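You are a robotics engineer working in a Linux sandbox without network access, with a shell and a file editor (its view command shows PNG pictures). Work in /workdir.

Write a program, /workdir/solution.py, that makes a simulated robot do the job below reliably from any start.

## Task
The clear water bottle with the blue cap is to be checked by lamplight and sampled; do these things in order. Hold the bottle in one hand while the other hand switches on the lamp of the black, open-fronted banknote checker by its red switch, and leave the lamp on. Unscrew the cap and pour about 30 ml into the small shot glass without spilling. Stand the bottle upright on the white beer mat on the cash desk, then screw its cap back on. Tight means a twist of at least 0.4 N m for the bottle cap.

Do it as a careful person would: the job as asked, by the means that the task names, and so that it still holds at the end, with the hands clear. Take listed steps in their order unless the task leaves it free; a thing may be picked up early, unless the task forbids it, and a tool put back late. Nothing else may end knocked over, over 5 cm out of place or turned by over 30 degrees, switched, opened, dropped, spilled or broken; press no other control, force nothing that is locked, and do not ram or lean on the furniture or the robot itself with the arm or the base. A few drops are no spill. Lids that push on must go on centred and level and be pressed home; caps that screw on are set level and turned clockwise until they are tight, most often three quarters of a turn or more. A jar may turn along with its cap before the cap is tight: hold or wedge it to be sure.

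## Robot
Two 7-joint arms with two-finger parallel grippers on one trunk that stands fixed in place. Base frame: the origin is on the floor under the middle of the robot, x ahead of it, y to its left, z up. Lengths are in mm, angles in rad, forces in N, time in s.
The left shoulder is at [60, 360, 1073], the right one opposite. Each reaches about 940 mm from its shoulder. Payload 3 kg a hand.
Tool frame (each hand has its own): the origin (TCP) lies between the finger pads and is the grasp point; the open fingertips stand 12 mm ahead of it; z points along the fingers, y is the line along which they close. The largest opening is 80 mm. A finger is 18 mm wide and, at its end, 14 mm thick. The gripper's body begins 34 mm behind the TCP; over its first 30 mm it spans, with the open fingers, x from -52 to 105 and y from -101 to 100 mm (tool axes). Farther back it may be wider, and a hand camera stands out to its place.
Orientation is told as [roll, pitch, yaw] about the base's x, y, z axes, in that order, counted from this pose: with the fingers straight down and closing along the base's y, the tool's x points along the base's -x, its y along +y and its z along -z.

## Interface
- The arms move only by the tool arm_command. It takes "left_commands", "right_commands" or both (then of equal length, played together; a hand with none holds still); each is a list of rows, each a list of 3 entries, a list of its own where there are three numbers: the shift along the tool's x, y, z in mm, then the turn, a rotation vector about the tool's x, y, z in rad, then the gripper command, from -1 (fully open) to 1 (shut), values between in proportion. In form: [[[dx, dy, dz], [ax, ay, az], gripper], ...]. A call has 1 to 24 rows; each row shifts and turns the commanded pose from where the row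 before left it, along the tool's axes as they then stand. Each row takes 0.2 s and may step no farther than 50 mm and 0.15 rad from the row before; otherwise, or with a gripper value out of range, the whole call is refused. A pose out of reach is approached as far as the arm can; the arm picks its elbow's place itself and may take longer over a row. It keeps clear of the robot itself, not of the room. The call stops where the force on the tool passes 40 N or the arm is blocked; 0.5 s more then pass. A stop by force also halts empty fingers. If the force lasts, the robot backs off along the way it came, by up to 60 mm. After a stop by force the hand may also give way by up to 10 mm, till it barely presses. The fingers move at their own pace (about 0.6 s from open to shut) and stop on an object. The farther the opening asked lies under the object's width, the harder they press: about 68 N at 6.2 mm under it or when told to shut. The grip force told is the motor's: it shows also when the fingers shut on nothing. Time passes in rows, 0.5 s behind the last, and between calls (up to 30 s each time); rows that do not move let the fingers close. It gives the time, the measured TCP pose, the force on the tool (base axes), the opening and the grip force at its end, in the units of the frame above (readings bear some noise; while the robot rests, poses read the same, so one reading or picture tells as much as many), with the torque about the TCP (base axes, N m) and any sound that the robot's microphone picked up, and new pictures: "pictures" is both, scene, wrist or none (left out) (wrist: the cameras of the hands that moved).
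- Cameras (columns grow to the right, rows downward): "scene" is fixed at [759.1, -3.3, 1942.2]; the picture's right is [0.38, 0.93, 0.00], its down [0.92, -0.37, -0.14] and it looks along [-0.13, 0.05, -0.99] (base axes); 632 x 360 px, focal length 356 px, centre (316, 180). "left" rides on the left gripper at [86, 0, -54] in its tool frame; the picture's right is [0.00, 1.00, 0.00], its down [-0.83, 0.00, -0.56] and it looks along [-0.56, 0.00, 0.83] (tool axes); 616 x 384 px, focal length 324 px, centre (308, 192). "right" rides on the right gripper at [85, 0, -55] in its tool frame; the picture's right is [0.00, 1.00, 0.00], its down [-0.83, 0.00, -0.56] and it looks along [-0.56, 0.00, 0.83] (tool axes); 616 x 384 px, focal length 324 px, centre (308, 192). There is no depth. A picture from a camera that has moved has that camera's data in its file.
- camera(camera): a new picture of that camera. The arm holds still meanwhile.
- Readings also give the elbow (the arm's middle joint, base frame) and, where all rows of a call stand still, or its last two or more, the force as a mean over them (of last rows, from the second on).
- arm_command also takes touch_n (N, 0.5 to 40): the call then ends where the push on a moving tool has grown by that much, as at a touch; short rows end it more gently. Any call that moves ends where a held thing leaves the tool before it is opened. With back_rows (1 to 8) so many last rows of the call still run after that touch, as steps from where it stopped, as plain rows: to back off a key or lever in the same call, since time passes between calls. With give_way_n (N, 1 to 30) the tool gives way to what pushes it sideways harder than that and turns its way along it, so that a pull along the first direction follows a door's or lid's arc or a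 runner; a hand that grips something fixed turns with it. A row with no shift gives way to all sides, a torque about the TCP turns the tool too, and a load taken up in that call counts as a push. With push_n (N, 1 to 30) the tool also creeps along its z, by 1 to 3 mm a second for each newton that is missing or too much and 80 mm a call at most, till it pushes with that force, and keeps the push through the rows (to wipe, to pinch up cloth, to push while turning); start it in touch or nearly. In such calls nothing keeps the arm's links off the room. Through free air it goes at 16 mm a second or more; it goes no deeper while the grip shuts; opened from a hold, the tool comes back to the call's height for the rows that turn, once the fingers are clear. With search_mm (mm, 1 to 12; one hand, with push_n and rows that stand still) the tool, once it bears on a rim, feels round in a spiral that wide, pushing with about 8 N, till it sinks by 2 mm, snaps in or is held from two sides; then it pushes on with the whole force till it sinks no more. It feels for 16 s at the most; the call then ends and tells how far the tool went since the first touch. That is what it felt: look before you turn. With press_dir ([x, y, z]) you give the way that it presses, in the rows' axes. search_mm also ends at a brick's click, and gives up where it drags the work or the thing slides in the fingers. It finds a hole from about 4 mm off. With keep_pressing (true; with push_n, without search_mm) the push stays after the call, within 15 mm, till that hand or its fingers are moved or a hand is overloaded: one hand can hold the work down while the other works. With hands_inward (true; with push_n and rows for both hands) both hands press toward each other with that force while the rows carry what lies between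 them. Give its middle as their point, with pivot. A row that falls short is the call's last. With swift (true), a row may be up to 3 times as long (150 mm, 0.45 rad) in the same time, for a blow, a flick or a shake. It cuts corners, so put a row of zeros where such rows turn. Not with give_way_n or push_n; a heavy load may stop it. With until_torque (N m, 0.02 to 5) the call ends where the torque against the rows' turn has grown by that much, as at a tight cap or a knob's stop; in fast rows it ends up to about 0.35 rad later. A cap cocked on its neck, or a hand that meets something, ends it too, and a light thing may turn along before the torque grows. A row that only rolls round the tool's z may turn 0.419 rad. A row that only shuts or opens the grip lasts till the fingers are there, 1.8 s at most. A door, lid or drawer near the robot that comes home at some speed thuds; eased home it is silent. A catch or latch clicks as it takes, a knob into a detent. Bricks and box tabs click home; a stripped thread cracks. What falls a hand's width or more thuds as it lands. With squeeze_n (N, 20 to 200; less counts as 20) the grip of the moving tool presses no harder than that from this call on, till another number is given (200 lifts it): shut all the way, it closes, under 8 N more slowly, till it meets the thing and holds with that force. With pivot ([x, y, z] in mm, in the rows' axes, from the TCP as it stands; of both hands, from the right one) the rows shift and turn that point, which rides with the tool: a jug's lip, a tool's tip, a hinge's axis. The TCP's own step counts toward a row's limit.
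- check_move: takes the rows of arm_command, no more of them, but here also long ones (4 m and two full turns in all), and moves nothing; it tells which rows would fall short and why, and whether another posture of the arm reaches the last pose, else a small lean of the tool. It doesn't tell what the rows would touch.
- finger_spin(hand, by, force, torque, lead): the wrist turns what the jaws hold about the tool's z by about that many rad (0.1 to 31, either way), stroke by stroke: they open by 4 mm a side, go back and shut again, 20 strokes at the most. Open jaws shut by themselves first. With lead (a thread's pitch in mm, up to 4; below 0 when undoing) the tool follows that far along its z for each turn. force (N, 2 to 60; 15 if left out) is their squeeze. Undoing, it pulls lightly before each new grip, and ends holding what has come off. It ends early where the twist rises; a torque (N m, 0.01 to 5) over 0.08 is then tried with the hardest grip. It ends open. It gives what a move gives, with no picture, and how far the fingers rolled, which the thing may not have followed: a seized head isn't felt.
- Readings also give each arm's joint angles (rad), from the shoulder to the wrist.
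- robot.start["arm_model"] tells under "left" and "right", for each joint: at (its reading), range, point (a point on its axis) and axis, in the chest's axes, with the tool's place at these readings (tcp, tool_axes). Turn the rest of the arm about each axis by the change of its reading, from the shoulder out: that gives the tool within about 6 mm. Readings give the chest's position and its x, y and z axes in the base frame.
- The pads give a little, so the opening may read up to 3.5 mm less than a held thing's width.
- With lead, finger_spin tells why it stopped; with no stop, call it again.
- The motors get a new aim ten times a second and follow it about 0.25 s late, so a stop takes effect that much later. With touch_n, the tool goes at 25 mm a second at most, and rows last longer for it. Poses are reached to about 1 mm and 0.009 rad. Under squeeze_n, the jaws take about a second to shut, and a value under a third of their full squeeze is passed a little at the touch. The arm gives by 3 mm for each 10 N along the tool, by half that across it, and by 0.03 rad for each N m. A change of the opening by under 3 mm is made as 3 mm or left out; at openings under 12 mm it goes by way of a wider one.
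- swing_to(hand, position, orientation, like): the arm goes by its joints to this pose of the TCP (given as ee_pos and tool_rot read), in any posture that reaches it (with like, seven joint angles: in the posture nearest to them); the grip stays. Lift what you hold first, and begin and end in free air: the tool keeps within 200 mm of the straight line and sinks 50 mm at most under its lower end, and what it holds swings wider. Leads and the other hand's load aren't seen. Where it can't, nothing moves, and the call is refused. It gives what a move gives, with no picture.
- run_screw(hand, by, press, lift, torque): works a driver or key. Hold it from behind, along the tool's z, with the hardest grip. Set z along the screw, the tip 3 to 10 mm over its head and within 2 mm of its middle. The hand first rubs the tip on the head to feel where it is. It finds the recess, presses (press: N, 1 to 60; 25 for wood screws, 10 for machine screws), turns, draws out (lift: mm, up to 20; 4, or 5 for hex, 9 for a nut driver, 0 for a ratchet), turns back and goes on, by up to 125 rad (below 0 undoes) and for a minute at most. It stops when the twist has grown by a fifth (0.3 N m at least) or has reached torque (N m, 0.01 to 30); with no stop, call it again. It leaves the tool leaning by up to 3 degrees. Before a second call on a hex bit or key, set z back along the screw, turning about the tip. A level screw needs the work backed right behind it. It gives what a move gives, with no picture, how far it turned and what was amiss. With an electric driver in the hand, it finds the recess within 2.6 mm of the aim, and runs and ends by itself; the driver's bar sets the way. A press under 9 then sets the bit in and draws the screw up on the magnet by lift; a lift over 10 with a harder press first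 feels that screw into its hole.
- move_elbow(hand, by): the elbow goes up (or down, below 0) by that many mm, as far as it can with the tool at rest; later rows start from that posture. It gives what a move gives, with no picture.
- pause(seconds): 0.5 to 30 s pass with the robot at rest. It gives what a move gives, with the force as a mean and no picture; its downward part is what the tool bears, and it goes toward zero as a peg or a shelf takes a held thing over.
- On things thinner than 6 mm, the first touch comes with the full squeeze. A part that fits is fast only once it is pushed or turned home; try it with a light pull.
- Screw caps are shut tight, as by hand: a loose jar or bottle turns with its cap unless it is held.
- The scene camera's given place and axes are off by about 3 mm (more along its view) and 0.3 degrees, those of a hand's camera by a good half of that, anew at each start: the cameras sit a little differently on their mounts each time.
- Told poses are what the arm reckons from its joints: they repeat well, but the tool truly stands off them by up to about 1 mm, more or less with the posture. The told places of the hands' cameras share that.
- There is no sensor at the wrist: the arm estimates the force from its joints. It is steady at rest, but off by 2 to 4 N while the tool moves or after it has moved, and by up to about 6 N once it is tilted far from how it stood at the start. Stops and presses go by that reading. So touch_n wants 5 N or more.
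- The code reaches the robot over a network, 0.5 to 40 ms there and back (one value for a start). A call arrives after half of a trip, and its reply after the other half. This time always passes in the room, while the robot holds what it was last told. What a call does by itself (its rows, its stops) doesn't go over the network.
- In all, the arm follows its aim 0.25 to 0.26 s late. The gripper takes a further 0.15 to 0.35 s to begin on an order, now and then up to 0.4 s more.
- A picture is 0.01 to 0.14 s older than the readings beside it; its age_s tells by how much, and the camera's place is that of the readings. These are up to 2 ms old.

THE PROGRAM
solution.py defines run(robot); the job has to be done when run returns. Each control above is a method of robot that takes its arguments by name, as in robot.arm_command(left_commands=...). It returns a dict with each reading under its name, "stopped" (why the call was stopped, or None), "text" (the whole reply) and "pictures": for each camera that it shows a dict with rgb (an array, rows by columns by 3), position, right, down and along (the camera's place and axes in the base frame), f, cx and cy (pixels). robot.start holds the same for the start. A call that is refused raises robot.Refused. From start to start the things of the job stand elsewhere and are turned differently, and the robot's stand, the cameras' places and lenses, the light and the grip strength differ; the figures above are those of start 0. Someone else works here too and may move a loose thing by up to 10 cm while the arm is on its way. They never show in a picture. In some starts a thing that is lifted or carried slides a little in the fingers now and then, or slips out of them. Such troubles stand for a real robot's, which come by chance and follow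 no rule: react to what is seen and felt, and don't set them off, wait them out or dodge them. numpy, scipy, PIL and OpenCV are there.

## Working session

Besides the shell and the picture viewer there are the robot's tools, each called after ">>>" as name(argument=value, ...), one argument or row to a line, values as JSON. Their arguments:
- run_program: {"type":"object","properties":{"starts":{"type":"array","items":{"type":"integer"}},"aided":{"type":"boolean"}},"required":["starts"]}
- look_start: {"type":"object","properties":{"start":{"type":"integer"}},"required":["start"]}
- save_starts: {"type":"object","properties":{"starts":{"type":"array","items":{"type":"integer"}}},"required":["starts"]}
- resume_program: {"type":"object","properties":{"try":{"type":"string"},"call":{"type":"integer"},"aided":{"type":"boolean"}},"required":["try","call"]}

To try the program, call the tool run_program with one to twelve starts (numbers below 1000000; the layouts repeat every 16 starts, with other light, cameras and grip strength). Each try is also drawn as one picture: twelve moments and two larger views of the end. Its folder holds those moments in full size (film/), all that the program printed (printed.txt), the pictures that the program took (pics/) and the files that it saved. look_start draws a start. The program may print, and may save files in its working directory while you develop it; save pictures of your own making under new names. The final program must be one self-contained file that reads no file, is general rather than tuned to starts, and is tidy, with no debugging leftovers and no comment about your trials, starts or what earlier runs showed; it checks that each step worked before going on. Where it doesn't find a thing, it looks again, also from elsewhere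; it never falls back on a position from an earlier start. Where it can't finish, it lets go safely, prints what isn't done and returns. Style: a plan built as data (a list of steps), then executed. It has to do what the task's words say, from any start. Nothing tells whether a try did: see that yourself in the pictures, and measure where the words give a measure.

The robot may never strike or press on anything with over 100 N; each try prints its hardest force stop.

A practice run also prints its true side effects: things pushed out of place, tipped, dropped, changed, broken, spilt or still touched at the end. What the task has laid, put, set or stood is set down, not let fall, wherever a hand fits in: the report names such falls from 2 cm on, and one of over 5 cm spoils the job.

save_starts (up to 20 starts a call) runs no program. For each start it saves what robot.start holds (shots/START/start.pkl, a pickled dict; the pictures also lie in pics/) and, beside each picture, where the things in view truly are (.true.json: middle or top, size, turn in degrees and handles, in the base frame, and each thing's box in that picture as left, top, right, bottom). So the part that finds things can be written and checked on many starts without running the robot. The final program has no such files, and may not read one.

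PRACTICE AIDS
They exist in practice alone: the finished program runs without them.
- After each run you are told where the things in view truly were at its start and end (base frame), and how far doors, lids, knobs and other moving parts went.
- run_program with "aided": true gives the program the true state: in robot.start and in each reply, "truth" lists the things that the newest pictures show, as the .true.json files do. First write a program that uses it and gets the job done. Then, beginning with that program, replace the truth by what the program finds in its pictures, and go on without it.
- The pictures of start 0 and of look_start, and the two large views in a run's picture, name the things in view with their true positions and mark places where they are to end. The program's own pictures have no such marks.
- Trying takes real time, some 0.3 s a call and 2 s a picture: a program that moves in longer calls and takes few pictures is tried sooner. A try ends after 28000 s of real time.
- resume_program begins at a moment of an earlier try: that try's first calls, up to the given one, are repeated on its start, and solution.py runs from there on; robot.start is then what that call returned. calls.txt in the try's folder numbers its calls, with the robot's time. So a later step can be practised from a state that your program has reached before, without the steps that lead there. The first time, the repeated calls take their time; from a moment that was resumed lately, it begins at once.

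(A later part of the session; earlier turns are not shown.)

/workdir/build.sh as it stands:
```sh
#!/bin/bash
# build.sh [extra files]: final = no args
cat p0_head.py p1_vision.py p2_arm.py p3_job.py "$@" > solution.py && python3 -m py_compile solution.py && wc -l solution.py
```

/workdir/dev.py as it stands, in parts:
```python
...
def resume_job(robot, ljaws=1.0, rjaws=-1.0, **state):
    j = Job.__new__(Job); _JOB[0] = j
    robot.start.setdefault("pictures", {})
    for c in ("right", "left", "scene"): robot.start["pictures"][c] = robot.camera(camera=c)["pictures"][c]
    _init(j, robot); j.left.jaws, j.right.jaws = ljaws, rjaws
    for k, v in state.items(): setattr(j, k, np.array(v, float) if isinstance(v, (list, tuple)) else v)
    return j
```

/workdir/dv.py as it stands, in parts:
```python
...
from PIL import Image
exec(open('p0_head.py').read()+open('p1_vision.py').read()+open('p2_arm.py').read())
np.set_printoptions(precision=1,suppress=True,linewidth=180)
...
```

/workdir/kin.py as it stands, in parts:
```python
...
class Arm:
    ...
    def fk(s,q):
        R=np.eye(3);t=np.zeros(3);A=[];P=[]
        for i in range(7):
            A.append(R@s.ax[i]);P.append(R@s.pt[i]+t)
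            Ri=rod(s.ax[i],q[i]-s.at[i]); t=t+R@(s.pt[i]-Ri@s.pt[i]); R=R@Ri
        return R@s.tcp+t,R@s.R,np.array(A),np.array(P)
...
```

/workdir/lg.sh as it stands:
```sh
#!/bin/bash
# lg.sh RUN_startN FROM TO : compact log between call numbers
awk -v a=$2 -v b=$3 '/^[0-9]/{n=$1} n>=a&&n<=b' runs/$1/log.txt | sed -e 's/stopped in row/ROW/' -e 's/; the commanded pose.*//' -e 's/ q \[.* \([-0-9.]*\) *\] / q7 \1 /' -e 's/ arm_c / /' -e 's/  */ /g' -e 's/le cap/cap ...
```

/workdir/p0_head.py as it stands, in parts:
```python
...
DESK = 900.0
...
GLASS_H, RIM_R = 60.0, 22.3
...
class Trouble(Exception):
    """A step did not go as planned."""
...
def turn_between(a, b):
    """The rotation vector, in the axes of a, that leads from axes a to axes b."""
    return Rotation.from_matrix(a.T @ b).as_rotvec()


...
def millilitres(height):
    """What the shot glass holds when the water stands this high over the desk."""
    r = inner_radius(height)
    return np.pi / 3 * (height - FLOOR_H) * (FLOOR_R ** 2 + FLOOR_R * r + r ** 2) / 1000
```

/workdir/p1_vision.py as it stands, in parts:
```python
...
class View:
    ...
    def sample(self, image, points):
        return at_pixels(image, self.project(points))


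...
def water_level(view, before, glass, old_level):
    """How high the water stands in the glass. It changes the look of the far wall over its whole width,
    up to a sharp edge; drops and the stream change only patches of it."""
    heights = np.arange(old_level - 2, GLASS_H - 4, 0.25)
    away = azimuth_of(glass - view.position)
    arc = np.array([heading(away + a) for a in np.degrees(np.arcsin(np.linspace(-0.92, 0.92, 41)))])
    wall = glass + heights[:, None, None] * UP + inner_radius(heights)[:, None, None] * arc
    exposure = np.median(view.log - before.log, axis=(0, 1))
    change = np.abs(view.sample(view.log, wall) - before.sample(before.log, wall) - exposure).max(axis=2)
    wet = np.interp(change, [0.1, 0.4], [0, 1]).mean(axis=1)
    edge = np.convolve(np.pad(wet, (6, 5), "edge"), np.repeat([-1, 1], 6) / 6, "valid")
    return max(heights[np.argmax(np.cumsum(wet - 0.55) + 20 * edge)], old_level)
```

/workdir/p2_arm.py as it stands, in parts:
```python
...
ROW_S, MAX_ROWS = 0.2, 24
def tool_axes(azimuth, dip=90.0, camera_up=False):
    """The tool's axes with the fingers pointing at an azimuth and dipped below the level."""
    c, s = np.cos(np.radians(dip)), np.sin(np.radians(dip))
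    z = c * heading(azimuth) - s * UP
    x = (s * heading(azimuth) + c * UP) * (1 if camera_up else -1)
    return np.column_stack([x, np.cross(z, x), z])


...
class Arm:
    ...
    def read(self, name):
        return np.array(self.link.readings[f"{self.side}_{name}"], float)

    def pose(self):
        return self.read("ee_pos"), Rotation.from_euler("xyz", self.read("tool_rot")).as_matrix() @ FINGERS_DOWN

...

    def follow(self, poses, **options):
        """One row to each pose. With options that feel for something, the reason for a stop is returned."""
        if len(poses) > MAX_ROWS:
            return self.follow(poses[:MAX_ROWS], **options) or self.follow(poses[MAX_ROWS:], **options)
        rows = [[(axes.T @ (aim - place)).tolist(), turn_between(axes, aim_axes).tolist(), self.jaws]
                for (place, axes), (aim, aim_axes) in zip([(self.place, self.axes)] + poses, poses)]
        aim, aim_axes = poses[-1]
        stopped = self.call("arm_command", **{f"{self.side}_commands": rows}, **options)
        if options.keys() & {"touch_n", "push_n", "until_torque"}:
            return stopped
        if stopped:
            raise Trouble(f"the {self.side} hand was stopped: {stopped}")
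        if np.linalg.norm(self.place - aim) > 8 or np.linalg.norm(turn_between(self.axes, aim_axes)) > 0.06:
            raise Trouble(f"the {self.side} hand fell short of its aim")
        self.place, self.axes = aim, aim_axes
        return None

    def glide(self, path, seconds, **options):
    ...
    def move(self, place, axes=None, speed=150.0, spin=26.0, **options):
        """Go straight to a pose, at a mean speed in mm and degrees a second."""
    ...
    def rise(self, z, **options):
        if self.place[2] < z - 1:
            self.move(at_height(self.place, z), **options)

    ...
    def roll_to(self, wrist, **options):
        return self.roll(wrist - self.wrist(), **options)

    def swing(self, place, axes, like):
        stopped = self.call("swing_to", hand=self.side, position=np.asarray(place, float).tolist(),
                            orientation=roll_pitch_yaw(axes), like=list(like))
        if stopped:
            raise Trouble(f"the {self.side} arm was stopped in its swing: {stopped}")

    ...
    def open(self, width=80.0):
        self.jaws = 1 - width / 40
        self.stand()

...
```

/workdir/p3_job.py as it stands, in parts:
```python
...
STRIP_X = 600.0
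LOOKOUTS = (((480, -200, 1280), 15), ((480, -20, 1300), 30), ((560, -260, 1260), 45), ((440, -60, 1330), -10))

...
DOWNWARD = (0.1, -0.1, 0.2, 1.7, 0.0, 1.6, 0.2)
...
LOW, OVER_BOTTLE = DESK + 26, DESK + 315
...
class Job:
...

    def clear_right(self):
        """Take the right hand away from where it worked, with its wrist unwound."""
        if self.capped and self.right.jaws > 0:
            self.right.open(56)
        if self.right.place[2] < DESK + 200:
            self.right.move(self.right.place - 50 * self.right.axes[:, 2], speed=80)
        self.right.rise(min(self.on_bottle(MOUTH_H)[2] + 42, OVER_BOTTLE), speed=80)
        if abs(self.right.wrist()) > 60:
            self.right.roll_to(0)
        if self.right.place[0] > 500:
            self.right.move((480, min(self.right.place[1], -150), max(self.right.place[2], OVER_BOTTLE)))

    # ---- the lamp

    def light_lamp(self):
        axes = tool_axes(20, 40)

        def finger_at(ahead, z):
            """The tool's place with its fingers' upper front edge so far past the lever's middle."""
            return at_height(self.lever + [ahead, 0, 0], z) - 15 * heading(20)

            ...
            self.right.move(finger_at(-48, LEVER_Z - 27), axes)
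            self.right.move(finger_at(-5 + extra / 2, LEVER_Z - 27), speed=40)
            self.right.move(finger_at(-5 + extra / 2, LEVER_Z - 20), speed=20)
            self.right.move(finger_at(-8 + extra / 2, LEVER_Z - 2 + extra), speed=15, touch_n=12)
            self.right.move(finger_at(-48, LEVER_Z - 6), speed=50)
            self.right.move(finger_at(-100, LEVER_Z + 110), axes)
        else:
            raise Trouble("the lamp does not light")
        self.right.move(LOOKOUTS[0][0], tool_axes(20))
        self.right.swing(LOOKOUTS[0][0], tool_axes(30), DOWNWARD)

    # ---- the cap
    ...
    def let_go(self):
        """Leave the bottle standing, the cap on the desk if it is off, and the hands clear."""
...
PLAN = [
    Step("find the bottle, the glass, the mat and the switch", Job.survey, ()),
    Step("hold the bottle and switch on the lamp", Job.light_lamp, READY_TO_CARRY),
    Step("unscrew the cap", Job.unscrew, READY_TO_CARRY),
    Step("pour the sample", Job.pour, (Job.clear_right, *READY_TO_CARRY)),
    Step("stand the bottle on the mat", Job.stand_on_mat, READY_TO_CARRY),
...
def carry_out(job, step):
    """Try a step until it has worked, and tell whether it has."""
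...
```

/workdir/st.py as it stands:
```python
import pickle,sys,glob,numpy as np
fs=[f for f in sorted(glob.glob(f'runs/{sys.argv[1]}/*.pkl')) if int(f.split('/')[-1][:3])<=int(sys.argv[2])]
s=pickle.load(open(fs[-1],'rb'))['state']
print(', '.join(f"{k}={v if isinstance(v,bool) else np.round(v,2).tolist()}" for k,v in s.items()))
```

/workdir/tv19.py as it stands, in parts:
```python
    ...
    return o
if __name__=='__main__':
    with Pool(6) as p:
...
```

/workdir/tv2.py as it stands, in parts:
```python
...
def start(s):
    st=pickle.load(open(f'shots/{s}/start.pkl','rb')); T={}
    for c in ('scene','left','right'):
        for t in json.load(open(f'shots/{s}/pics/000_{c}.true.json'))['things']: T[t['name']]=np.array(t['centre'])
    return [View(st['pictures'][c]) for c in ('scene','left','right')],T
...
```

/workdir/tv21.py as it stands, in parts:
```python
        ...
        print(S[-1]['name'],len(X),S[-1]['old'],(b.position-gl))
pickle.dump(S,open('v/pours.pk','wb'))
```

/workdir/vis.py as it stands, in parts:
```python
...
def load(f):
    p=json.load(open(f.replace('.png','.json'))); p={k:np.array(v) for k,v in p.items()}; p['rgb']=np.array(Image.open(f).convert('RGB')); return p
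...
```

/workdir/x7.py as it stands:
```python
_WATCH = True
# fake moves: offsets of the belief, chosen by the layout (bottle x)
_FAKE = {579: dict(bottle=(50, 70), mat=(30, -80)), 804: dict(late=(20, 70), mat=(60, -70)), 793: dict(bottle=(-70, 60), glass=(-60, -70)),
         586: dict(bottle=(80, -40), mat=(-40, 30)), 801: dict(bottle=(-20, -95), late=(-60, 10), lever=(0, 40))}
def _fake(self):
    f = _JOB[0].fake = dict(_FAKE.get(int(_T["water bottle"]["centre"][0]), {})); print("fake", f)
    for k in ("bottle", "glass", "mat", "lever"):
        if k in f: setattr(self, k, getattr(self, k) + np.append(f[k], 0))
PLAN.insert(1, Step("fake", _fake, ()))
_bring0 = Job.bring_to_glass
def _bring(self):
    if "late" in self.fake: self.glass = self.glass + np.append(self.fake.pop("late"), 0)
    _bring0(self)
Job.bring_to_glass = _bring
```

View /workdir/v/levels.png

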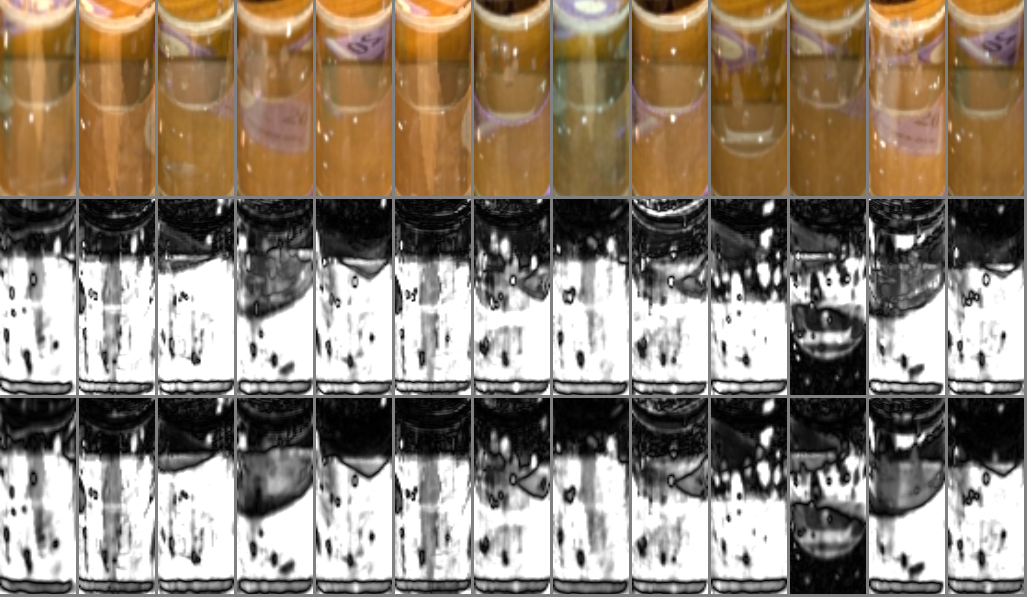

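```bash
cd /workdir && cat > tv22.py <<'E'
from dv import *
from scipy.ndimage import median_filter
import itertools
S=pickle.load(open('v/pours.pk','rb')); H=np.arange(7,GLASS_H-4,0.25)
def est(D,old,kind,lo,hi,cov,ew):
    c=np.abs(D).max(axis=2) if kind=='abs' else np.ptp(D,axis=2)
    k=H>=old-2; wet=np.interp(c[k],[lo,hi],[0,1]).mean(axis=1)
    edge=np.convolve(np.pad(wet,(6,5),'edge'),np.repeat([-1,1],6)/6,'valid')
    return max(H[k][np.argmax(np.cumsum(wet-cov)+ew*edge)],old)
def seqs(*a): return [np.array([millilitres(est(x-s['B'],s['old'],*a)) for x in s['X']]) for s in S]
def score(Q):
    e=[]
    for q in Q:
        fit=np.minimum.accumulate(median_filter(q,3,mode='nearest')[::-1])[::-1]; fit=np.minimum(fit,q[-1]+.5)
        e+=list((q-fit)[q>3])
    e=np.array(e); return 'rms %.2f  n>4: %d  n<-3: %d max %.0f'%(e.std(),(e>4).sum(),(e<-3).sum(),e.max())
if __name__=='__main__':
  for a in [('abs',.1,.4,.55,20)]+[('hue',lo,hi,cov,ew) for (lo,hi) in ((.1,.25),(.1,.4),(.15,.3)) for cov in (.6,.7,.8) for ew in (5,15)]:
    Q=seqs(*a); print(a,score(Q),' '.join('%.0f'%q[-1] for q in Q))
E
python3 tv22.py
```

```text
('abs', 0.1, 0.4, 0.55, 20) rms 3.29  n>4: 16  n<-3: 1 max 25 31 30 30 32 29 30 25 30 29 19 30 28 28
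('hue', 0.1, 0.25, 0.6, 5) rms 1.26  n>4: 4  n<-3: 1 max 13 31 30 30 32 29 30 29 30 29 25 30 28 28
('hue', 0.1, 0.25, 0.6, 15) rms 1.71  n>4: 14  n<-3: 1 max 13 31 30 30 32 30 30 29 30 29 20 31 28 28
('hue', 0.1, 0.25, 0.7, 5) rms 1.19  n>4: 7  n<-3: 0 max 13 31 30 30 32 29 30 29 30 29 20 30 28 28
('hue', 0.1, 0.25, 0.7, 15) rms 1.21  n>4: 6  n<-3: 2 max 13 31 30 30 32 30 30 29 30 29 20 30 28 28
('hue', 0.1, 0.25, 0.8, 5) rms 0.97  n>4: 5  n<-3: 1 max 8 31 30 30 30 29 30 25 30 29 20 30 28 28
('hue', 0.1, 0.25, 0.8, 15) rms 1.09  n>4: 6  n<-3: 2 max 8 31 30 30 32 29 30 29 30 29 20 30 28 28
('hue', 0.1, 0.4, 0.6, 5) rms 1.25  n>4: 8  n<-3: 1 max 13 31 30 30 32 29 30 29 30 29 20 30 28 27
('hue', 0.1, 0.4, 0.6, 15) rms 1.15  n>4: 5  n<-3: 1 max 13 31 30 30 32 29 30 29 30 29 20 30 28 28
('hue', 0.1, 0.4, 0.7, 5) rms 0.89  n>4: 2  n<-3: 2 max 5 31 30 30 31 29 30 22 30 29 19 30 28 27
('hue', 0.1, 0.4, 0.7, 15) rms 1.34  n>4: 8  n<-3: 2 max 13 31 30 30 32 29 30 22 30 29 19 30 28 27
('hue', 0.1, 0.4, 0.8, 5) rms 1.27  n>4: 8  n<-3: 1 max 12 31 30 30 14 29 30 21 30 22 19 22 14 27
('hue', 0.1, 0.4, 0.8, 15) rms 1.35  n>4: 9  n<-3: 0 max 13 31 30 30 14 29 30 22 30 29 19 30 14 27
('hue', 0.15, 0.3, 0.6, 5) rms 1.30  n>4: 9  n<-3: 2 max 13 31 30 30 32 29 30 29 30 29 20 30 28 28
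('hue', 0.15, 0.3, 0.6, 15) rms 1.23  n>4: 6  n<-3: 2 max 13 31 30 30 32 29 30 29 30 29 20 30 28 28
('hue', 0.15, 0.3, 0.7, 5) rms 0.82  n>4: 3  n<-3: 2 max 6 31 30 30 30 29 30 25 30 29 20 30 28 27
('hue', 0.15, 0.3, 0.7, 15) rms 1.35  n>4: 8  n<-3: 2 max 13 31 30 30 32 29 30 29 30 29 20 30 28 28
('hue', 0.15, 0.3, 0.8, 5) rms 1.51  n>4: 11  n<-3: 0 max 13 31 30 30 14 29 30 21 30 29 19 30 28 27
('hue', 0.15, 0.3, 0.8, 15) rms 1.72  n>4: 15  n<-3: 0 max 13 31 30 30 14 29 30 22 30 29 20 30 28 28
```

```bash
cd /workdir && python3 - <<'E'
import tv22
from tv22 import *
def est(D,old,off,lo,hi,cov,ew):
    c=np.maximum(np.ptp(D,axis=2),np.abs(D).max(axis=2)-off)
    k=H>=old-2; wet=np.interp(c[k],[lo,hi],[0,1]).mean(axis=1)
    edge=np.convolve(np.pad(wet,(6,5),'edge'),np.repeat([-1,1],6)/6,'valid')
    return max(H[k][np.argmax(np.cumsum(wet-cov)+ew*edge)],old)
tv22.est=est
for a in [(off,.1,hi,cov,ew) for off in (.2,.3) for hi in (.25,.3) for cov in (.7,.75) for ew in (3,7)]:
    Q=seqs(*a); print(a,score(Q),' '.join('%.0f'%q[-1] for q in Q))
for s,q in zip(S,seqs(.25,.1,.28,.72,5)): print(s['name'],' '.join('%.0f'%v for v in q if v>1.5))
E
```

```text
(0.2, 0.1, 0.25, 0.7, 3) rms 1.19  n>4: 7  n<-3: 0 max 13 31 30 30 32 29 30 29 30 29 20 30 28 28
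(0.2, 0.1, 0.25, 0.7, 7) rms 1.25  n>4: 7  n<-3: 2 max 13 31 30 30 32 29 30 29 30 29 20 30 28 28
(0.2, 0.1, 0.25, 0.75, 3) rms 0.66  n>4: 1  n<-3: 0 max 6 31 30 30 32 29 30 28 30 29 20 30 28 27
(0.2, 0.1, 0.25, 0.75, 7) rms 0.68  n>4: 1  n<-3: 0 max 6 31 30 30 32 29 30 29 30 29 20 30 28 28
(0.2, 0.1, 0.3, 0.7, 3) rms 1.05  n>4: 3  n<-3: 0 max 13 31 30 30 32 29 30 28 30 29 20 30 28 27
(0.2, 0.1, 0.3, 0.7, 7) rms 1.04  n>4: 3  n<-3: 1 max 13 31 30 30 32 29 30 29 30 29 20 30 28 28
(0.2, 0.1, 0.3, 0.75, 3) rms 0.62  n>4: 0  n<-3: 0 max 4 31 30 30 30 29 30 25 30 29 20 30 28 27
(0.2, 0.1, 0.3, 0.75, 7) rms 0.68  n>4: 0  n<-3: 1 max 4 31 30 30 32 29 30 25 30 29 20 30 28 28
(0.3, 0.1, 0.25, 0.7, 3) rms 1.19  n>4: 7  n<-3: 0 max 13 31 30 30 32 29 30 29 30 29 20 30 28 28
(0.3, 0.1, 0.25, 0.7, 7) rms 1.25  n>4: 7  n<-3: 2 max 13 31 30 30 32 29 30 29 30 29 20 30 28 28
(0.3, 0.1, 0.25, 0.75, 3) rms 0.66  n>4: 1  n<-3: 0 max 6 31 30 30 32 29 30 28 30 29 20 30 28 27
(0.3, 0.1, 0.25, 0.75, 7) rms 0.68  n>4: 1  n<-3: 0 max 6 31 30 30 32 29 30 29 30 29 20 30 28 28
(0.3, 0.1, 0.3, 0.7, 3) rms 1.04  n>4: 3  n<-3: 0 max 13 31 30 30 32 29 30 28 30 29 20 30 28 27
(0.3, 0.1, 0.3, 0.7, 7) rms 1.03  n>4: 3  n<-3: 1 max 13 31 30 30 32 29 30 29 30 29 20 30 28 28
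(0.3, 0.1, 0.3, 0.75, 3) rms 0.66  n>4: 1  n<-3: 1 max 4 31 30 30 30 29 30 25 30 29 20 30 28 27
(0.3, 0.1, 0.3, 0.75, 7) rms 0.78  n>4: 1  n<-3: 2 max 4 31 30 30 32 29 30 25 30 29 20 30 28 28
014_start1.0 9 10 11 13 13 14 16 15 17 21 22 23 23 25 24 24 26 28 31
014_start29.0 7 12 12 16 16 18 20 23 24 25 27 28 30
019_start11.0 7 10 12 11 16 14 15 17 18 18 19 18 22 24 25 25 25 29 30
019_start14.0 7 8 9 9 12 14 14 14 17 14 18 19 20 20 22 25 23 27 25 29 32
019_start26.0 4 5 4 6 6 7 9 11 10 10 15 16 17 19 18 19 19 23 24 25 27 29
019_start29.0 8 6 9 10 10 13 12 13 16 14 17 17 21 21 22 23 25 26 27 28 30
019_start7.0 4 6 6 9 9 11 13 16 14 15 16 21 21 22 27 25 25 26 29 29
022_start17.0 5 4 6 6 8 6 11 14 13 16 16 16 19 17 20 21 23 24 22 24 24 28 28 30
022_start23.0 2 2 2 2 2 2 2 2 2 2 2 2 2 2 2 2 2 2 2 2 2 2 2 2 2 2 2 2 2 8 10 10 14 16 17 18 19 19 21 23 22 24 25 25 27 28 28 29
022_start27.0 6 7 9 8 16 16 25 13 13 13 13 13 15 16 16 16 18 18 19 26 20 19 20 20 19 20 19 20
022_start27.1 19 19 19 19 19 19 19 19 19 19 19 19 19 19 19 19 19 19 19 19 19 19 19 19 19 19 19 19 19 19 19 19 19 19 19 19 19 19 19 19 19 19 19 19 19 19 19 19 19 19 19 19 19 19 19 19 19 19 21 21 22 22 23 23 23 24 25 25 29 30 30
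022_start30.0 12 11 14 14 17 18 19 21 23 21 26 27 28
022_start42.0 3 4 5 5 13 14 14 16 16 17 18 19 20 21 22 23 23 23 26 27 28 28
```

```bash
cd /workdir && python3 - <<'E'
def edit(f,*pairs):
    s=open(f).read()
    for a,b in pairs:
        assert s.count(a)==1,(a,s.count(a))
        s=s.replace(a,b)
    open(f,'w').write(s)
edit('p1_vision.py',
('''It changes the look of the far wall over its whole width,
    up to a sharp edge; drops and the stream change only patches of it."""''','''It changes the far wall's hue over its whole width, up to
    a sharp edge. Drops and the stream change only patches of it, and shadows only its brightness."""'''),
('''    change = np.abs(view.sample(view.log, wall) - before.sample(before.log, wall) - exposure).max(axis=2)
    wet = np.interp(change, [0.1, 0.4], [0, 1]).mean(axis=1)
''','''    change = view.sample(view.log, wall) - before.sample(before.log, wall) - exposure
    hue, brightness = np.ptp(change, axis=2), np.abs(change).max(axis=2)
    wet = np.interp(np.maximum(hue, brightness - 0.25), [0.1, 0.25], [0, 1]).mean(axis=1)
'''),
("np.cumsum(wet - 0.55) + 20 * edge","np.cumsum(wet - 0.75) + 5 * edge"))
edit('p2_arm.py',
('''    def follow(self, poses, **options):
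        """One row to each pose. With options that feel for something, the reason for a stop is returned."""
        if len(poses) > MAX_ROWS:
            return self.follow(poses[:MAX_ROWS], **options) or self.follow(poses[MAX_ROWS:], **options)
''','''    def follow(self, poses, roughly=False, **options):
        """One row to each pose. With options that feel for something, the reason for a stop is returned."""
        if len(poses) > MAX_ROWS:
            return self.follow(poses[:MAX_ROWS], **options) or self.follow(poses[MAX_ROWS:], **options)
'''),
('''        if np.linalg.norm(self.place - aim) > 8 or np.linalg.norm(turn_between(self.axes, aim_axes)) > 0.06:
            raise Trouble(f"the {self.side} hand fell short of its aim")
        self.place, self.axes = aim, aim_axes
        return None
''','''        if np.linalg.norm(self.place - aim) < 8 and np.linalg.norm(turn_between(self.axes, aim_axes)) < 0.06:
            self.place, self.axes = aim, aim_axes
        elif not roughly:
            raise Trouble(f"the {self.side} hand fell short of its aim")
        return None
'''))
s=open('p3_job.py').read(); a=s.index("    def clear_right"); b=s.index("    # ---- the lamp")
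edit('p3_job.py',(s[a:b],'''    def clear_right(self):
        """Take the right hand away from where it worked, and its arm back to the usual posture."""
        if self.capped and self.right.jaws > 0:
            self.right.open(56)
        if self.right.place[2] < DESK + 200:
            self.right.move(self.right.place - 50 * self.right.axes[:, 2], speed=80, roughly=True)
        self.right.rise(OVER_BOTTLE, speed=80, roughly=True)
        if self.right.axes[2, 2] < -0.98:
            self.right.roll_to(0)
        if self.right.place[0] > 500:
            self.right.move((480, min(self.right.place[1], -150), self.right.place[2]), roughly=True)
        self.right.swing(HOME, tool_axes(30), DOWNWARD)

'''),
('''LOOKOUTS = (((480, -200, 1280), 15),''','''HOME = (480, -200, 1280)
LOOKOUTS = ((HOME, 15),'''),
('''        self.right.move(LOOKOUTS[0][0], tool_axes(20))
        self.right.swing(LOOKOUTS[0][0], tool_axes(30), DOWNWARD)
''','''        self.right.move(HOME, tool_axes(20))
        self.clear_right()
'''))
E
python3 st.py 022_start42 262; sed -n 255,268p runs/022_start42/calls.txt | cut -c1-80
```

```text
bottle=[802.32, 336.22, 900.0], glass=[631.69, -102.29, 900.0], mat=[650.97, 31.45, 900.0], lever=[960.18, -47.81, 1024.5], neck=[101.58, -1.69, -0.89], capped=False, level=39.75
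255 192.6 s arm_command
256 192.6 s camera
257 194.6 s pause
258 194.6 s camera
259 194.6 s camera
260 198.2 s arm_command
261 198.2 s camera
262 201.7 s arm_command
263 201.7 s camera
264 203.0 s arm_command
265 203.0 s camera
266 205.6 s arm_command
267 205.6 s camera
268 207.9 s arm_command
```

```bash
cd /workdir && cat > x8.py <<'E'
_WATCH = True
def rest(j, first):
    for step in PLAN[first:]:
        if not carry_out(j, step): j.let_go(); print("Not done", step.name); return
    print("Done")
def run(robot):
    j = resume_job(robot, 1.0, 1.0, bottle=[802.32, 336.22, 900.0], glass=[631.69, -102.29, 900.0], mat=[650.97, 31.45, 900.0], lever=[960.18, -47.81, 1024.5], neck=[101.58, -1.69, -0.89], capped=False, level=39.75)
    j.clear_right(); rest(j, 4)
E
./build.sh dev.py x8.py
```

```text
1021 solution.py
```

>>> resume_program(
  try="022_start42",
  call=262,
  aided=true,
)

```text
start 42: the program ran to its end; ended at 302 s after 114 calls; force stops 0; side effects: none; picture: runs/023_start42/film.png
truly, at the start (base frame, mm): water bottle middle [801.0, 337.0, 1019.0], turned 63.0 degrees; note checker power switch middle [959.0, -50.0, 1021.0], turned to -25.0 degrees (shut -25.0, open 25.0); shot glass middle [630.0, -105.0, 930.0], turned -80.0 degrees; beer mat middle [649.0, 29.0, 901.0], turned -148.0 degrees; bottle cap middle [801.0, 337.0, 1132.0], turned 63.0 degrees; payment card middle [610.0, -220.0, 900.0], turned -90.0 degrees; card terminal clear key middle [717.0, -151.0, 939.0], slid to -0.0 (shut 0.0, open 3.0); card terminal 0 key middle [717.0, -180.0, 939.0], slid to -0.0 (shut 0.0, open 3.0); card terminal OK key middle [717.0, -209.0, 939.0], slid to -0.0 (shut 0.0, open 3.0); ink pad middle [620.0, 330.0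, 906.0], turned -90.0 degrees; till coffee key middle [800.0, -370.0, 1085.0], slid to -0.0 (shut 0.0, open 3.0); card terminal 7 key middle [744.0, -151.0, 939.0], slid to -0.0 (shut 0.0, open 3.0); card terminal 8 key middle [744.0, -180.0, 939.0], slid to -0.0 (shut 0.0, open 3.0); one-unit coin middle [600.0, 415.0, 901.0], turned -107.0 degrees; card terminal 9 key middle [744.0, -209.0, 939.0], slid to -0.0 (shut 0.0, open 3.0); one-unit coin middle [600.0, 450.0, 901.0], turned -60.0 degrees
truly, at the end (base frame, mm): water bottle middle [649.0, 29.0, 1021.0], turned 7.0 degrees; note checker power switch middle [959.0, -50.0, 1033.0], turned to 24.9 degrees (shut -25.0, open 25.0); shot glass middle [630.0, -105.0, 930.0], turned -80.0 degrees; beer mat middle [649.0, 29.0, 901.0], turned -148.0 degrees; bottle cap middle [649.0, 29.0, 1134.0], turned 29.0 degrees; card terminal clear key middle [717.0, -151.0, 939.0], slid to -0.0 (shut 0.0, open 3.0); card terminal 0 key middle [717.0, -180.0, 939.0], slid to -0.0 (shut 0.0, open 3.0); card terminal 7 key middle [744.0, -151.0, 939.0], slid to -0.0 (shut 0.0, open 3.0); card terminal OK key middle [717.0, -209.0, 939.0], slid to -0.0 (shut 0.0, open 3.0); card terminal 8 key middle [744.0, -180.0, 939.0], slid to -0.0 (shut 0.0, open 3.0); coin counter crank middle [847.0, 225.0, 945.0], turned to -0.0 degrees (shut 0.0, open 360.0); banknote without a foil stripe middle [750.0, 200.0, 900.0], its own corners [[709.0, 261.0, 900.0], [723.0, 132.0, 900.0], [791.0, 139.0, 900.0], [777.0, 268.0, 900.0]], 100% lying open; card terminal 4 key middle [771.0, -151.0, 939.0], slid to -0.0 (shut 0.0, open 3.0); payment card middle [610.0, -220.0, 900.0], turned -90.0 degrees; card terminal 9 key middle [744.0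, -209.0, 939.0], slid to -0.0 (shut 0.0, open 3.0); card terminal 5 key middle [771.0, -180.0, 939.0], slid to -0.0 (shut 0.0, open 3.0)
truly, parts that move: note checker power switch turns from -25 (shut) to 25 (open) degrees: -25 at the start, -25 to 24.9 on the way, 24.9 at the end; card terminal clear key slides from 0 (shut) to 3 (open) mm: -0 at the start, -0 to -0 on the way, -0 at the end; card terminal 0 key slides from 0 (shut) to 3 (open) mm: -0 at the start, -0 to -0 on the way, -0 at the end; card terminal OK key slides from 0 (shut) to 3 (open) mm: -0 at the start, -0 to -0 on the way, -0 at the end; till coffee key slides from 0 (shut) to 3 (open) mm: -0 at the start, -0 to -0 on the way, -0 at the end; card terminal 7 key slides from 0 (shut) to 3 (open) mm: -0 at the start, -0 to -0 on the way, -0 at the end; card terminal 8 key slides from 0 (shut) to 3 (open) mm: -0 at the start, -0 to -0 on the way, -0 at the end; card terminal 9 key slides from 0 (shut) to 3 (open) mm: -0 at the start, -0 to -0 on the way, -0 at the end
Done
```

```bash
cd /workdir
grep " r \[" runs/023_start42/log.txt | grep -v find | head -8 | sed -e 's/ F \[.* q / q /' -e 's/  */ /g' -e 's/arm_c r//' | cut -c1-250; python3 - <<'E'
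from kin import *
q0=np.array([1.3,-0.5,-0.6,2.1,2.5,-0.6,0.]); q1=np.array([0.3,-0.3,0.1,2.0,0,1.6,0.2])
for k in np.linspace(0,1,7):
    p,R,_,_=Rr.fk(q0+k*(q1-q0)); print(p.round(),R[:,2])
E
./lg.sh 015_start10 60 100 200 | head -40
```

```text
1 t203.0 clear_right:620  [ 541. -162.8 1057.2] q [ 1. -0.2 -0.5 2.4 2.1 -0. -2.2] 
3 t205.9 clear_right:621  [ 540.4 -163.5 1214.6] q [ 0.3 -0.5 0.1 2.5 0.7 0.3 -0.8] 
5 t207.8 clear_right:625  [ 480.5 -162. 1216. ] q [ 0.3 -0.7 0.2 2.7 0.7 0.3 -0.7] 
7 t210.2 clear_right:626 swing r [ 480.3 -199.3 1280.3] q [ 0.4 -0.3 -0. 1.9 -0. 1.6 -0.1] 
9 t212.9 hold_bottle:579/see_top:516/view_of:475  [ 591.6 -33.1 1227. ] q [ 0.5 -0.1 0.1 2. -0. 0.7 0.1] 
12 t214.7 check_glass:486/view_of:475  [ 488.4 -128.1 1163.7] q [ 0.4 -0.3 0.1 2.2 -0. 1.1 0.3] 
17 t218.5 stand_on_mat:821/hold_bottle:579/see_top:516/view_of:475  [ 587.9 -9.8 1226.8] q [ 0.5 -0.1 0.1 2. 0. 0.7 0. ] 
20 t220.3 stand_on_mat:822/mat_under_bottle:817/view_of:475  [ 487.7 -73.7 1115.7] q [ 0.5 -0.3 0.1 2.3 0. 0.8 -0. ] 
[ 492. -175. 1234.] [ 0.68  0.4  -0.61]
[ 564. -166. 1329.] [ 0.83  0.49 -0.24]
[ 574. -122. 1406.] [ 0.71  0.7  -0.05]
[ 546.  -64. 1417.] [ 0.47  0.86 -0.18]
[ 509.  -40. 1358.] [ 0.23  0.81 -0.55]
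[ 480.  -83. 1270.] [ 0.04  0.45 -0.89]
[ 456. -190. 1212.] [-0.14 -0.09 -0.99]

61 hold_bottle:572/view_of:476 look right | true bottle [ 801 335 1044] tilt 0 yaw 63 in hand [ 0.6 -0.5 1. ] cap [ 801 335 1158] tilt 0 yaw 63 
 find SHUT_CAP [ 801.7 334. 1163.7] score 0.94 err [ 0.7 -1. 5.7]
62 t53 regrip:559/set_down:553 l [ 800.2 335.3 1018.3] F [ 0.9 -2.7 -6.5] Tz 0.2 w 68.9 79.9 q7 0.5 ["ROW 15 (left hand): the force on the tool changed by as much as was asked | true bottle [ 801 335 
64 t54.1 regrip:559/set_down:555 l [ 800.3 335.3 1018.5] F [ 0.7 -2.5 -2.9] Tz 0.19 w 79.9 79.9 q7 0.5  | true bottle [ 801 335 1019] tilt 0 yaw 63 in hand [ 0.5 -0.1 0.8] cap [ 801 335 1132] tilt 0 y
66 t55.1 regrip:560 l [ 799.6 335.1 1017.8] F [ 1.4 -3.4 -2.7] Tz 0.25 w 79.9 79.9 q7 0.5  | true bottle [ 801 335 1019] tilt 0 yaw 63 in hand [ 1.2 -0.7 1.2] cap [ 801 335 1132] tilt 0 yaw 63 
68 t56.7 regrip:561/grip_bottle:544 l [ 799.1 335.2 1017.8] F [ 2.8 -2.4 -3. ] Tz 0.18 w 68.9 79.9 q7 0.5  | true bottle [ 801 334 1019] tilt 0 yaw 63 in hand [1.2 0. 2.2] cap [ 800 334 1133] tilt 0 y
70 t58.3 hold_bottle:568 l [ 799. 334.4 1043.8] F [-0.2 -3.3 -6.9] Tz 0.13 w 68.9 79.9 q7 0.6  | true bottle [ 801 334 1045] tilt 0 yaw 63 in hand [ 1.2 -0.7 1.9] cap [ 801 334 1158] tilt 0 yaw 63 
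72 t59.2 hold_bottle:572/view_of:475 r [ 603.9 112.8 1324.4] F [0.7 1.9 0.2] Tz -0.22 w 68.9 79.9 q7 -0.1  | true bottle [ 801 334 1045] tilt 0 yaw 63 in hand [ 1.5 -0.5 1.9] cap [ 801 334 1158] tilt 
74 hold_bottle:572/view_of:476 look right | true bottle [ 801 334 1045] tilt 0 yaw 63 in hand [ 1.5 -0.5 1.9] cap [ 801 334 1158] tilt 0 yaw 63 
 find SHUT_CAP [ 801.2 333.3 1163.8] score 0.94 err [ 0.2 -0.7 5.8]
75 t62.1 check_glass:486/view_of:475 r [ 490.6 -129.7 1162.9] F [0. 1.1 1.2] Tz -0.2 w 68.9 79.9 q7 0.3  | true bottle [ 801 334 1045] tilt 0 yaw 63 in hand [ 1.5 -0.4 1.8] cap [ 801 334 1158] tilt 0 
77 check_glass:486/view_of:476 look right | true bottle [ 801 334 1045] tilt 0 yaw 63 in hand [ 1.5 -0.4 1.8] cap [ 801 334 1158] tilt 0 yaw 63 
 find RIM [ 634.2 -105. 960. ] score 0.78 err [4.2 0. 0. ]
78 t63.3 unscrew:668/carry:590 l [ 799.6 335.1 1037.1] F [ 0.9 -3. -5.6] Tz 0.33 w 68.9 79.9 q7 0.5  | true bottle [ 801 334 1038] tilt 0 yaw 63 in hand [0.9 0.2 1.8] cap [ 801 334 1152] tilt 0 yaw 63
80 t65.3 unscrew:668/carry:590 l [ 697.9 334.5 1040.4] F [ 3.4 -0.9 -0.7] Tz -0.03 w 67.5 79.9 q7 0.5  | true bottle [ 712 327 1021] tilt 5 yaw 89 in hand [-19.5 -1.1 15.8] cap [ 705 322 1134] tilt 5 
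 !! SLID water bottle [0.9 0.2 1.8] -> [-19.5 -1.1 15.8]
82 t69.1 unscrew:668/carry:590 l [ 599.8 3.1 1039.4] F [ 3.7 -1.5 9.5] Tz -0.1 w 66.4 79.9 q7 0.7 
 !! MOVED beer mat [649.0, 29.0, 901.0] -> [648.0, 26.0, 901.0]  | true bottle [ 602 -7 1019] tilt 30 yaw 30 in hand [-20.2 -1.1 10.6] cap [ 599 -64 1117] tilt 30 yaw 30 
 !! SLID water bottle [-19.5 -1.1 15.8] -> [-20.2 -1.1 10.6]
84 t71 unscrew:669/hold_bottle:572/view_of:475 r [ 535.6 -42.7 1228.2] F [1.5 0.4 0.5] Tz -0.04 w 66.4 79.9 q7  | true bottle [ 602 -8 1019] tilt 30 yaw 30 in hand [-20.3 -1.3 11.3] cap [ 599 -64 1117
86 unscrew:669/hold_bottle:572/view_of:476 look right | true bottle [ 602 -8 1019] tilt 30 yaw 30 in hand [-20.3 -1.3 11.3] cap [ 599 -64 1117] tilt 30 yaw 30 
 find SHUT_CAP None score 0.14 err 
87 t72.3 unscrew:669/hold_bottle:572/view_of:475 r [ 549.8 -32.1 1243. ] F [ 0.3 1.3 -0.7] Tz -0.05 w 66.4 79.9 q7  | true bottle [ 602 -8 1019] tilt 30 yaw 30 in hand [-20.4 -1.5 11.1] cap [ 599 -64 
89 unscrew:669/hold_bottle:572/view_of:476 look right | true bottle [ 602 -8 1019] tilt 30 yaw 30 in hand [-20.4 -1.5 11.1] cap [ 599 -64 1117] tilt 30 yaw 30 
 find SHUT_CAP None score 0.10 err 
90 t73.9 unscrew:669/hold_bottle:572/view_of:475 r [ 521.7 -50.7 1211.2] F [1.5 0.5 0.3] Tz 0.07 w 66.4 79.9 q7  | true bottle [ 602 -8 1019] tilt 30 yaw 30 in hand [-20.3 -1.1 10.8] cap [ 599 -64 111
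92 unscrew:669/hold_bottle:572/view_of:476 look right | true bottle [ 602 -8 1019] tilt 30 yaw 30 in hand [-20.3 -1.1 10.8] cap [ 599 -64 1117] tilt 30 yaw 30 
 find SHUT_CAP None score 0.15 err 
```

```bash
cd /workdir && python3 st.py 015_start10 77; cat > x8.py <<'E'
_WATCH = True
def rest(j, first, last=99):
    for step in PLAN[first:last]:
        if not carry_out(j, step): j.let_go(); print("Not done", step.name); return
    print("Done")
def run(robot):
    if robot.start["clock"] > 150:
        j = resume_job(robot, 1.0, 1.0, bottle=[802.32, 336.22, 900.0], glass=[631.69, -102.29, 900.0], mat=[650.97, 31.45, 900.0], lever=[960.18, -47.81, 1024.5], neck=[101.58, -1.69, -0.89], capped=False, level=39.75)
        j.clear_right(); j.let_go()
    else:
        j = resume_job(robot, 1.0, -1.0, bottle=[802.32, 336.22, 900.0], glass=[631.69, -102.29, 900.0], mat=[650.97, 31.45, 900.0], lever=[960.18, -47.81, 1024.5], neck=[104., 0, 2.])
        rest(j, 1, 3)
E
./build.sh dev.py x8.py
```

```text
bottle=[801.67, 333.96, 900.0], glass=[634.36, -105.42, 900.0], mat=[653.68, 28.95, 900.0], lever=[970.23, -50.07, 1024.5], neck=[110.3, -0.0, 2.44], tilt=0.0, capped=True, level=9.0
1025 solution.py
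```

>>> resume_program(
  try="022_start42",
  call=270,
  aided=true,
)

```text
start 42: the program crashed; ended at 210 s after 4 calls; force stops 0; side effects: water bottle/cap tipped; water bottle is still touched; water bottle/cap is still touched; picture: runs/024_start42/film.png
truly, at the start (base frame, mm): water bottle middle [801.0, 337.0, 1019.0], turned 63.0 degrees; note checker power switch middle [959.0, -50.0, 1021.0], turned to -25.0 degrees (shut -25.0, open 25.0); shot glass middle [630.0, -105.0, 930.0], turned -80.0 degrees; beer mat middle [649.0, 29.0, 901.0], turned -148.0 degrees; bottle cap middle [801.0, 337.0, 1132.0], turned 63.0 degrees; payment card middle [610.0, -220.0, 900.0], turned -90.0 degrees; card terminal clear key middle [717.0, -151.0, 939.0], slid to -0.0 (shut 0.0, open 3.0); card terminal 0 key middle [717.0, -180.0, 939.0], slid to -0.0 (shut 0.0, open 3.0); card terminal OK key middle [717.0, -209.0, 939.0], slid to -0.0 (shut 0.0, open 3.0); ink pad middle [620.0, 330.0, 906.0], turned -90.0 degrees; till coffee key middle [800.0, -370.0, 1085.0], slid to -0.0 (shut 0.0, open 3.0); card terminal 7 key middle [744.0, -151.0, 939.0], slid to -0.0 (shut 0.0, open 3.0); card terminal 8 key middle [744.0, -180.0, 939.0], slid to -0.0 (shut 0.0, open 3.0); one-unit coin middle [600.0, 415.0, 901.0], turned -107.0 degrees; card terminal 9 key middle [744.0, -209.0, 939.0], slid to -0.0 (shut 0.0, open 3.0); one-unit coin middle [600.0, 450.0, 901.0], turned -60.0 degrees
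truly, at the end (base frame, mm): water bottle middle [658.0, 2.0, 1048.0], turned 9.0 degrees; note checker power switch middle [959.0, -50.0, 1033.0], turned to 24.9 degrees (shut -25.0, open 25.0); shot glass middle [630.0, -105.0, 930.0], turned -80.0 degrees; beer mat middle [649.0, 29.0, 901.0], turned -148.0 degrees; bottle cap middle [480.0, -162.0, 1216.0], turned -49.0 degrees; banknote middle [770.0, 40.0, 900.0], its own corners [[742.0, 108.0, 900.0], [730.0, -22.0, 900.0], [798.0, -28.0, 901.0], [810.0, 102.0, 900.0]], 100% lying open; card terminal clear key middle [717.0, -151.0, 939.0], slid to -0.0 (shut 0.0, open 3.0); card terminal 7 key middle [744.0, -151.0, 939.0], slid to -0.0 (shut 0.0, open 3.0); card terminal 4 key middle [771.0, -151.0, 939.0], slid to -0.0 (shut 0.0, open 3.0); card terminal 0 key middle [717.0, -180.0, 939.0], slid to -0.0 (shut 0.0, open 3.0); card terminal 8 key middle [744.0, -180.0, 939.0], slid to -0.0 (shut 0.0, open 3.0); card terminal 1 key middle [798.0, -151.0, 939.0], slid to -0.0 (shut 0.0, open 3.0); card terminal 5 key middle [771.0, -180.0, 939.0], slid to -0.0 (shut 0.0, open 3.0); card terminal OK key middle [717.0, -209.0, 939.0], slid to -0.0 (shut 0.0, open 3.0); card terminal 9 key middle [744.0, -209.0, 939.0], slid to -0.0 (shut 0.0, open 3.0); card terminal 2 key middle [798.0, -180.0, 939.0], slid to -0.0 (shut 0.0, open 3.0)
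truly, parts that move: note checker power switch turns from -25 (shut) to 25 (open) degrees: -25 at the start, -25 to 24.9 on the way, 24.9 at the end; card terminal clear key slides from 0 (shut) to 3 (open) mm: -0 at the start, -0 to -0 on the way, -0 at the end; card terminal 0 key slides from 0 (shut) to 3 (open) mm: -0 at the start, -0 to -0 on the way, -0 at the end; card terminal OK key slides from 0 (shut) to 3 (open) mm: -0 at the start, -0 to -0 on the way, -0 at the end; till coffee key slides from 0 (shut) to 3 (open) mm: -0 at the start, -0 to -0 on the way, -0 at the end; card terminal 7 key slides from 0 (shut) to 3 (open) mm: -0 at the start, -0 to -0 on the way, -0 at the end; card terminal 8 key slides from 0 (shut) to 3 (open) mm: -0 at the start, -0 to -0 on the way, -0 at the end; card terminal 9 key slides from 0 (shut) to 3 (open) mm: -0 at the start, -0 to -0 on the way, -0 at the end
Traceback (most recent call last):
  File "solution.py", line 1022, in run
    j.clear_right(); j.let_go()
    ~~~~~~~~~~~~~^^
  File "solution.py", line 626, in clear_right
    self.right.swing(HOME, tool_axes(30), DOWNWARD)
    ~~~~~~~~~~~~~~~~^^^^^^^^^^^^^^^^^^^^^^^^^^^^^^^
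  File "solution.py", line 391, in swing
    stopped = self.call("swing_to", hand=self.side, position=np.asarray(place, float).tolist(),
  File "solution.py", line 325, in call
    stopped = self.link.call(control, **arguments)
  File "solution.py", line 972, in _call
    try: s = _call0(self, control, **a)
             ~~~~~~^^^^^^^^^^^^^^^^^^^^
  File "solution.py", line 289, in call
    raise Trouble(f"{control} was refused: {refusal}") from None
<run_path>.Trouble: swing_to was refused: it found no way there; nothing moved
```

>>> resume_program(
  try="015_start10",
  call=75,
  aided=true,
)

```text
start 10: the program ran to its end; ended at 191 s after 134 calls; force stops 0; side effects: water bottle is still touched; water bottle/cap is still touched; picture: runs/025_start10/film.png
truly, at the start (base frame, mm): water bottle middle [801.0, 337.0, 1019.0], turned 63.0 degrees; note checker power switch middle [959.0, -50.0, 1021.0], turned to -25.0 degrees (shut -25.0, open 25.0); shot glass middle [630.0, -105.0, 930.0], turned -80.0 degrees; beer mat middle [649.0, 29.0, 901.0], turned -148.0 degrees; bottle cap middle [801.0, 337.0, 1132.0], turned 63.0 degrees; card terminal clear key middle [717.0, -151.0, 939.0], slid to -0.0 (shut 0.0, open 3.0); payment card middle [610.0, -220.0, 900.0], turned -90.0 degrees; card terminal 0 key middle [717.0, -180.0, 939.0], slid to -0.0 (shut 0.0, open 3.0); card terminal OK key middle [717.0, -209.0, 939.0], slid to -0.0 (shut 0.0, open 3.0); card terminal 7 key middle [744.0, -151.0, 939.0], slid to -0.0 (shut 0.0, open 3.0); card terminal 8 key middle [744.0, -180.0, 939.0], slid to -0.0 (shut 0.0, open 3.0); ink pad middle [620.0, 330.0, 906.0], turned -90.0 degrees; card terminal 9 key middle [744.0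, -209.0, 939.0], slid to -0.0 (shut 0.0, open 3.0)
truly, at the end (base frame, mm): water bottle middle [600.0, 11.0, 1043.0], turned 11.0 degrees; note checker power switch middle [960.0, -50.0, 1033.0], turned to 24.9 degrees (shut -25.0, open 25.0); shot glass middle [630.0, -105.0, 930.0], turned -80.0 degrees; beer mat middle [649.0, 29.0, 901.0], turned -148.0 degrees; bottle cap middle [601.0, 10.0, 1213.0], turned -58.0 degrees; banknote middle [770.0, 40.0, 900.0], its own corners [[742.0, 108.0, 900.0], [730.0, -22.0, 900.0], [798.0, -28.0, 901.0], [810.0, 102.0, 900.0]], 100% lying open; card terminal clear key middle [717.0, -151.0, 939.0], slid to -0.0 (shut 0.0, open 3.0); card terminal 7 key middle [744.0, -151.0, 939.0], slid to -0.0 (shut 0.0, open 3.0); card terminal 0 key middle [717.0, -180.0, 939.0], slid to -0.0 (shut 0.0, open 3.0); card terminal 4 key middle [771.0, -151.0, 939.0], slid to -0.0 (shut 0.0, open 3.0); card terminal 8 key middle [744.0, -180.0, 939.0], slid to -0.0 (shut 0.0, open 3.0); card terminal OK key middle [717.0, -209.0, 939.0], slid to -0.0 (shut 0.0, open 3.0); payment card middle [610.0, -220.0, 900.0], turned -90.0 degrees; card terminal 1 key middle [798.0, -151.0, 939.0], slid to -0.0 (shut 0.0, open 3.0); card terminal 5 key middle [771.0, -180.0, 939.0], slid to -0.0 (shut 0.0, open 3.0); banknote without a foil stripe middle [750.0, 200.0, 900.0], its own corners [[709.0, 261.0, 900.0], [723.0, 132.0, 900.0], [791.0, 139.0, 900.0], [777.0, 268.0, 900.0]], 100% lying open
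truly, parts that move: note checker power switch turns from -25 (shut) to 25 (open) degrees: -25 at the start, -25 to 24.9 on the way, 24.9 at the end; card terminal clear key slides from 0 (shut) to 3 (open) mm: -0 at the start, -0 to -0 on the way, -0 at the end; card terminal 0 key slides from 0 (shut) to 3 (open) mm: -0 at the start, -0 to -0 on the way, -0 at the end; card terminal OK key slides from 0 (shut) to 3 (open) mm: -0 at the start, -0 to -0 on the way, -0 at the end; card terminal 7 key slides from 0 (shut) to 3 (open) mm: -0 at the start, -0 to -0 on the way, -0 at the end; card terminal 8 key slides from 0 (shut) to 3 (open) mm: -0 at the start, -0 to -0 on the way, -0 at the end; card terminal 9 key slides from 0 (shut) to 3 (open) mm: -0 at the start, -0 to -0 on the way, -0 at the end; label printer print key slides from 0 (shut) to 3 (open) mm: -0 at the start, -0 to -0 on the way, -0 at the end
hold the bottle and switch on the lamp: the bottle has touched something on its way
Done
```

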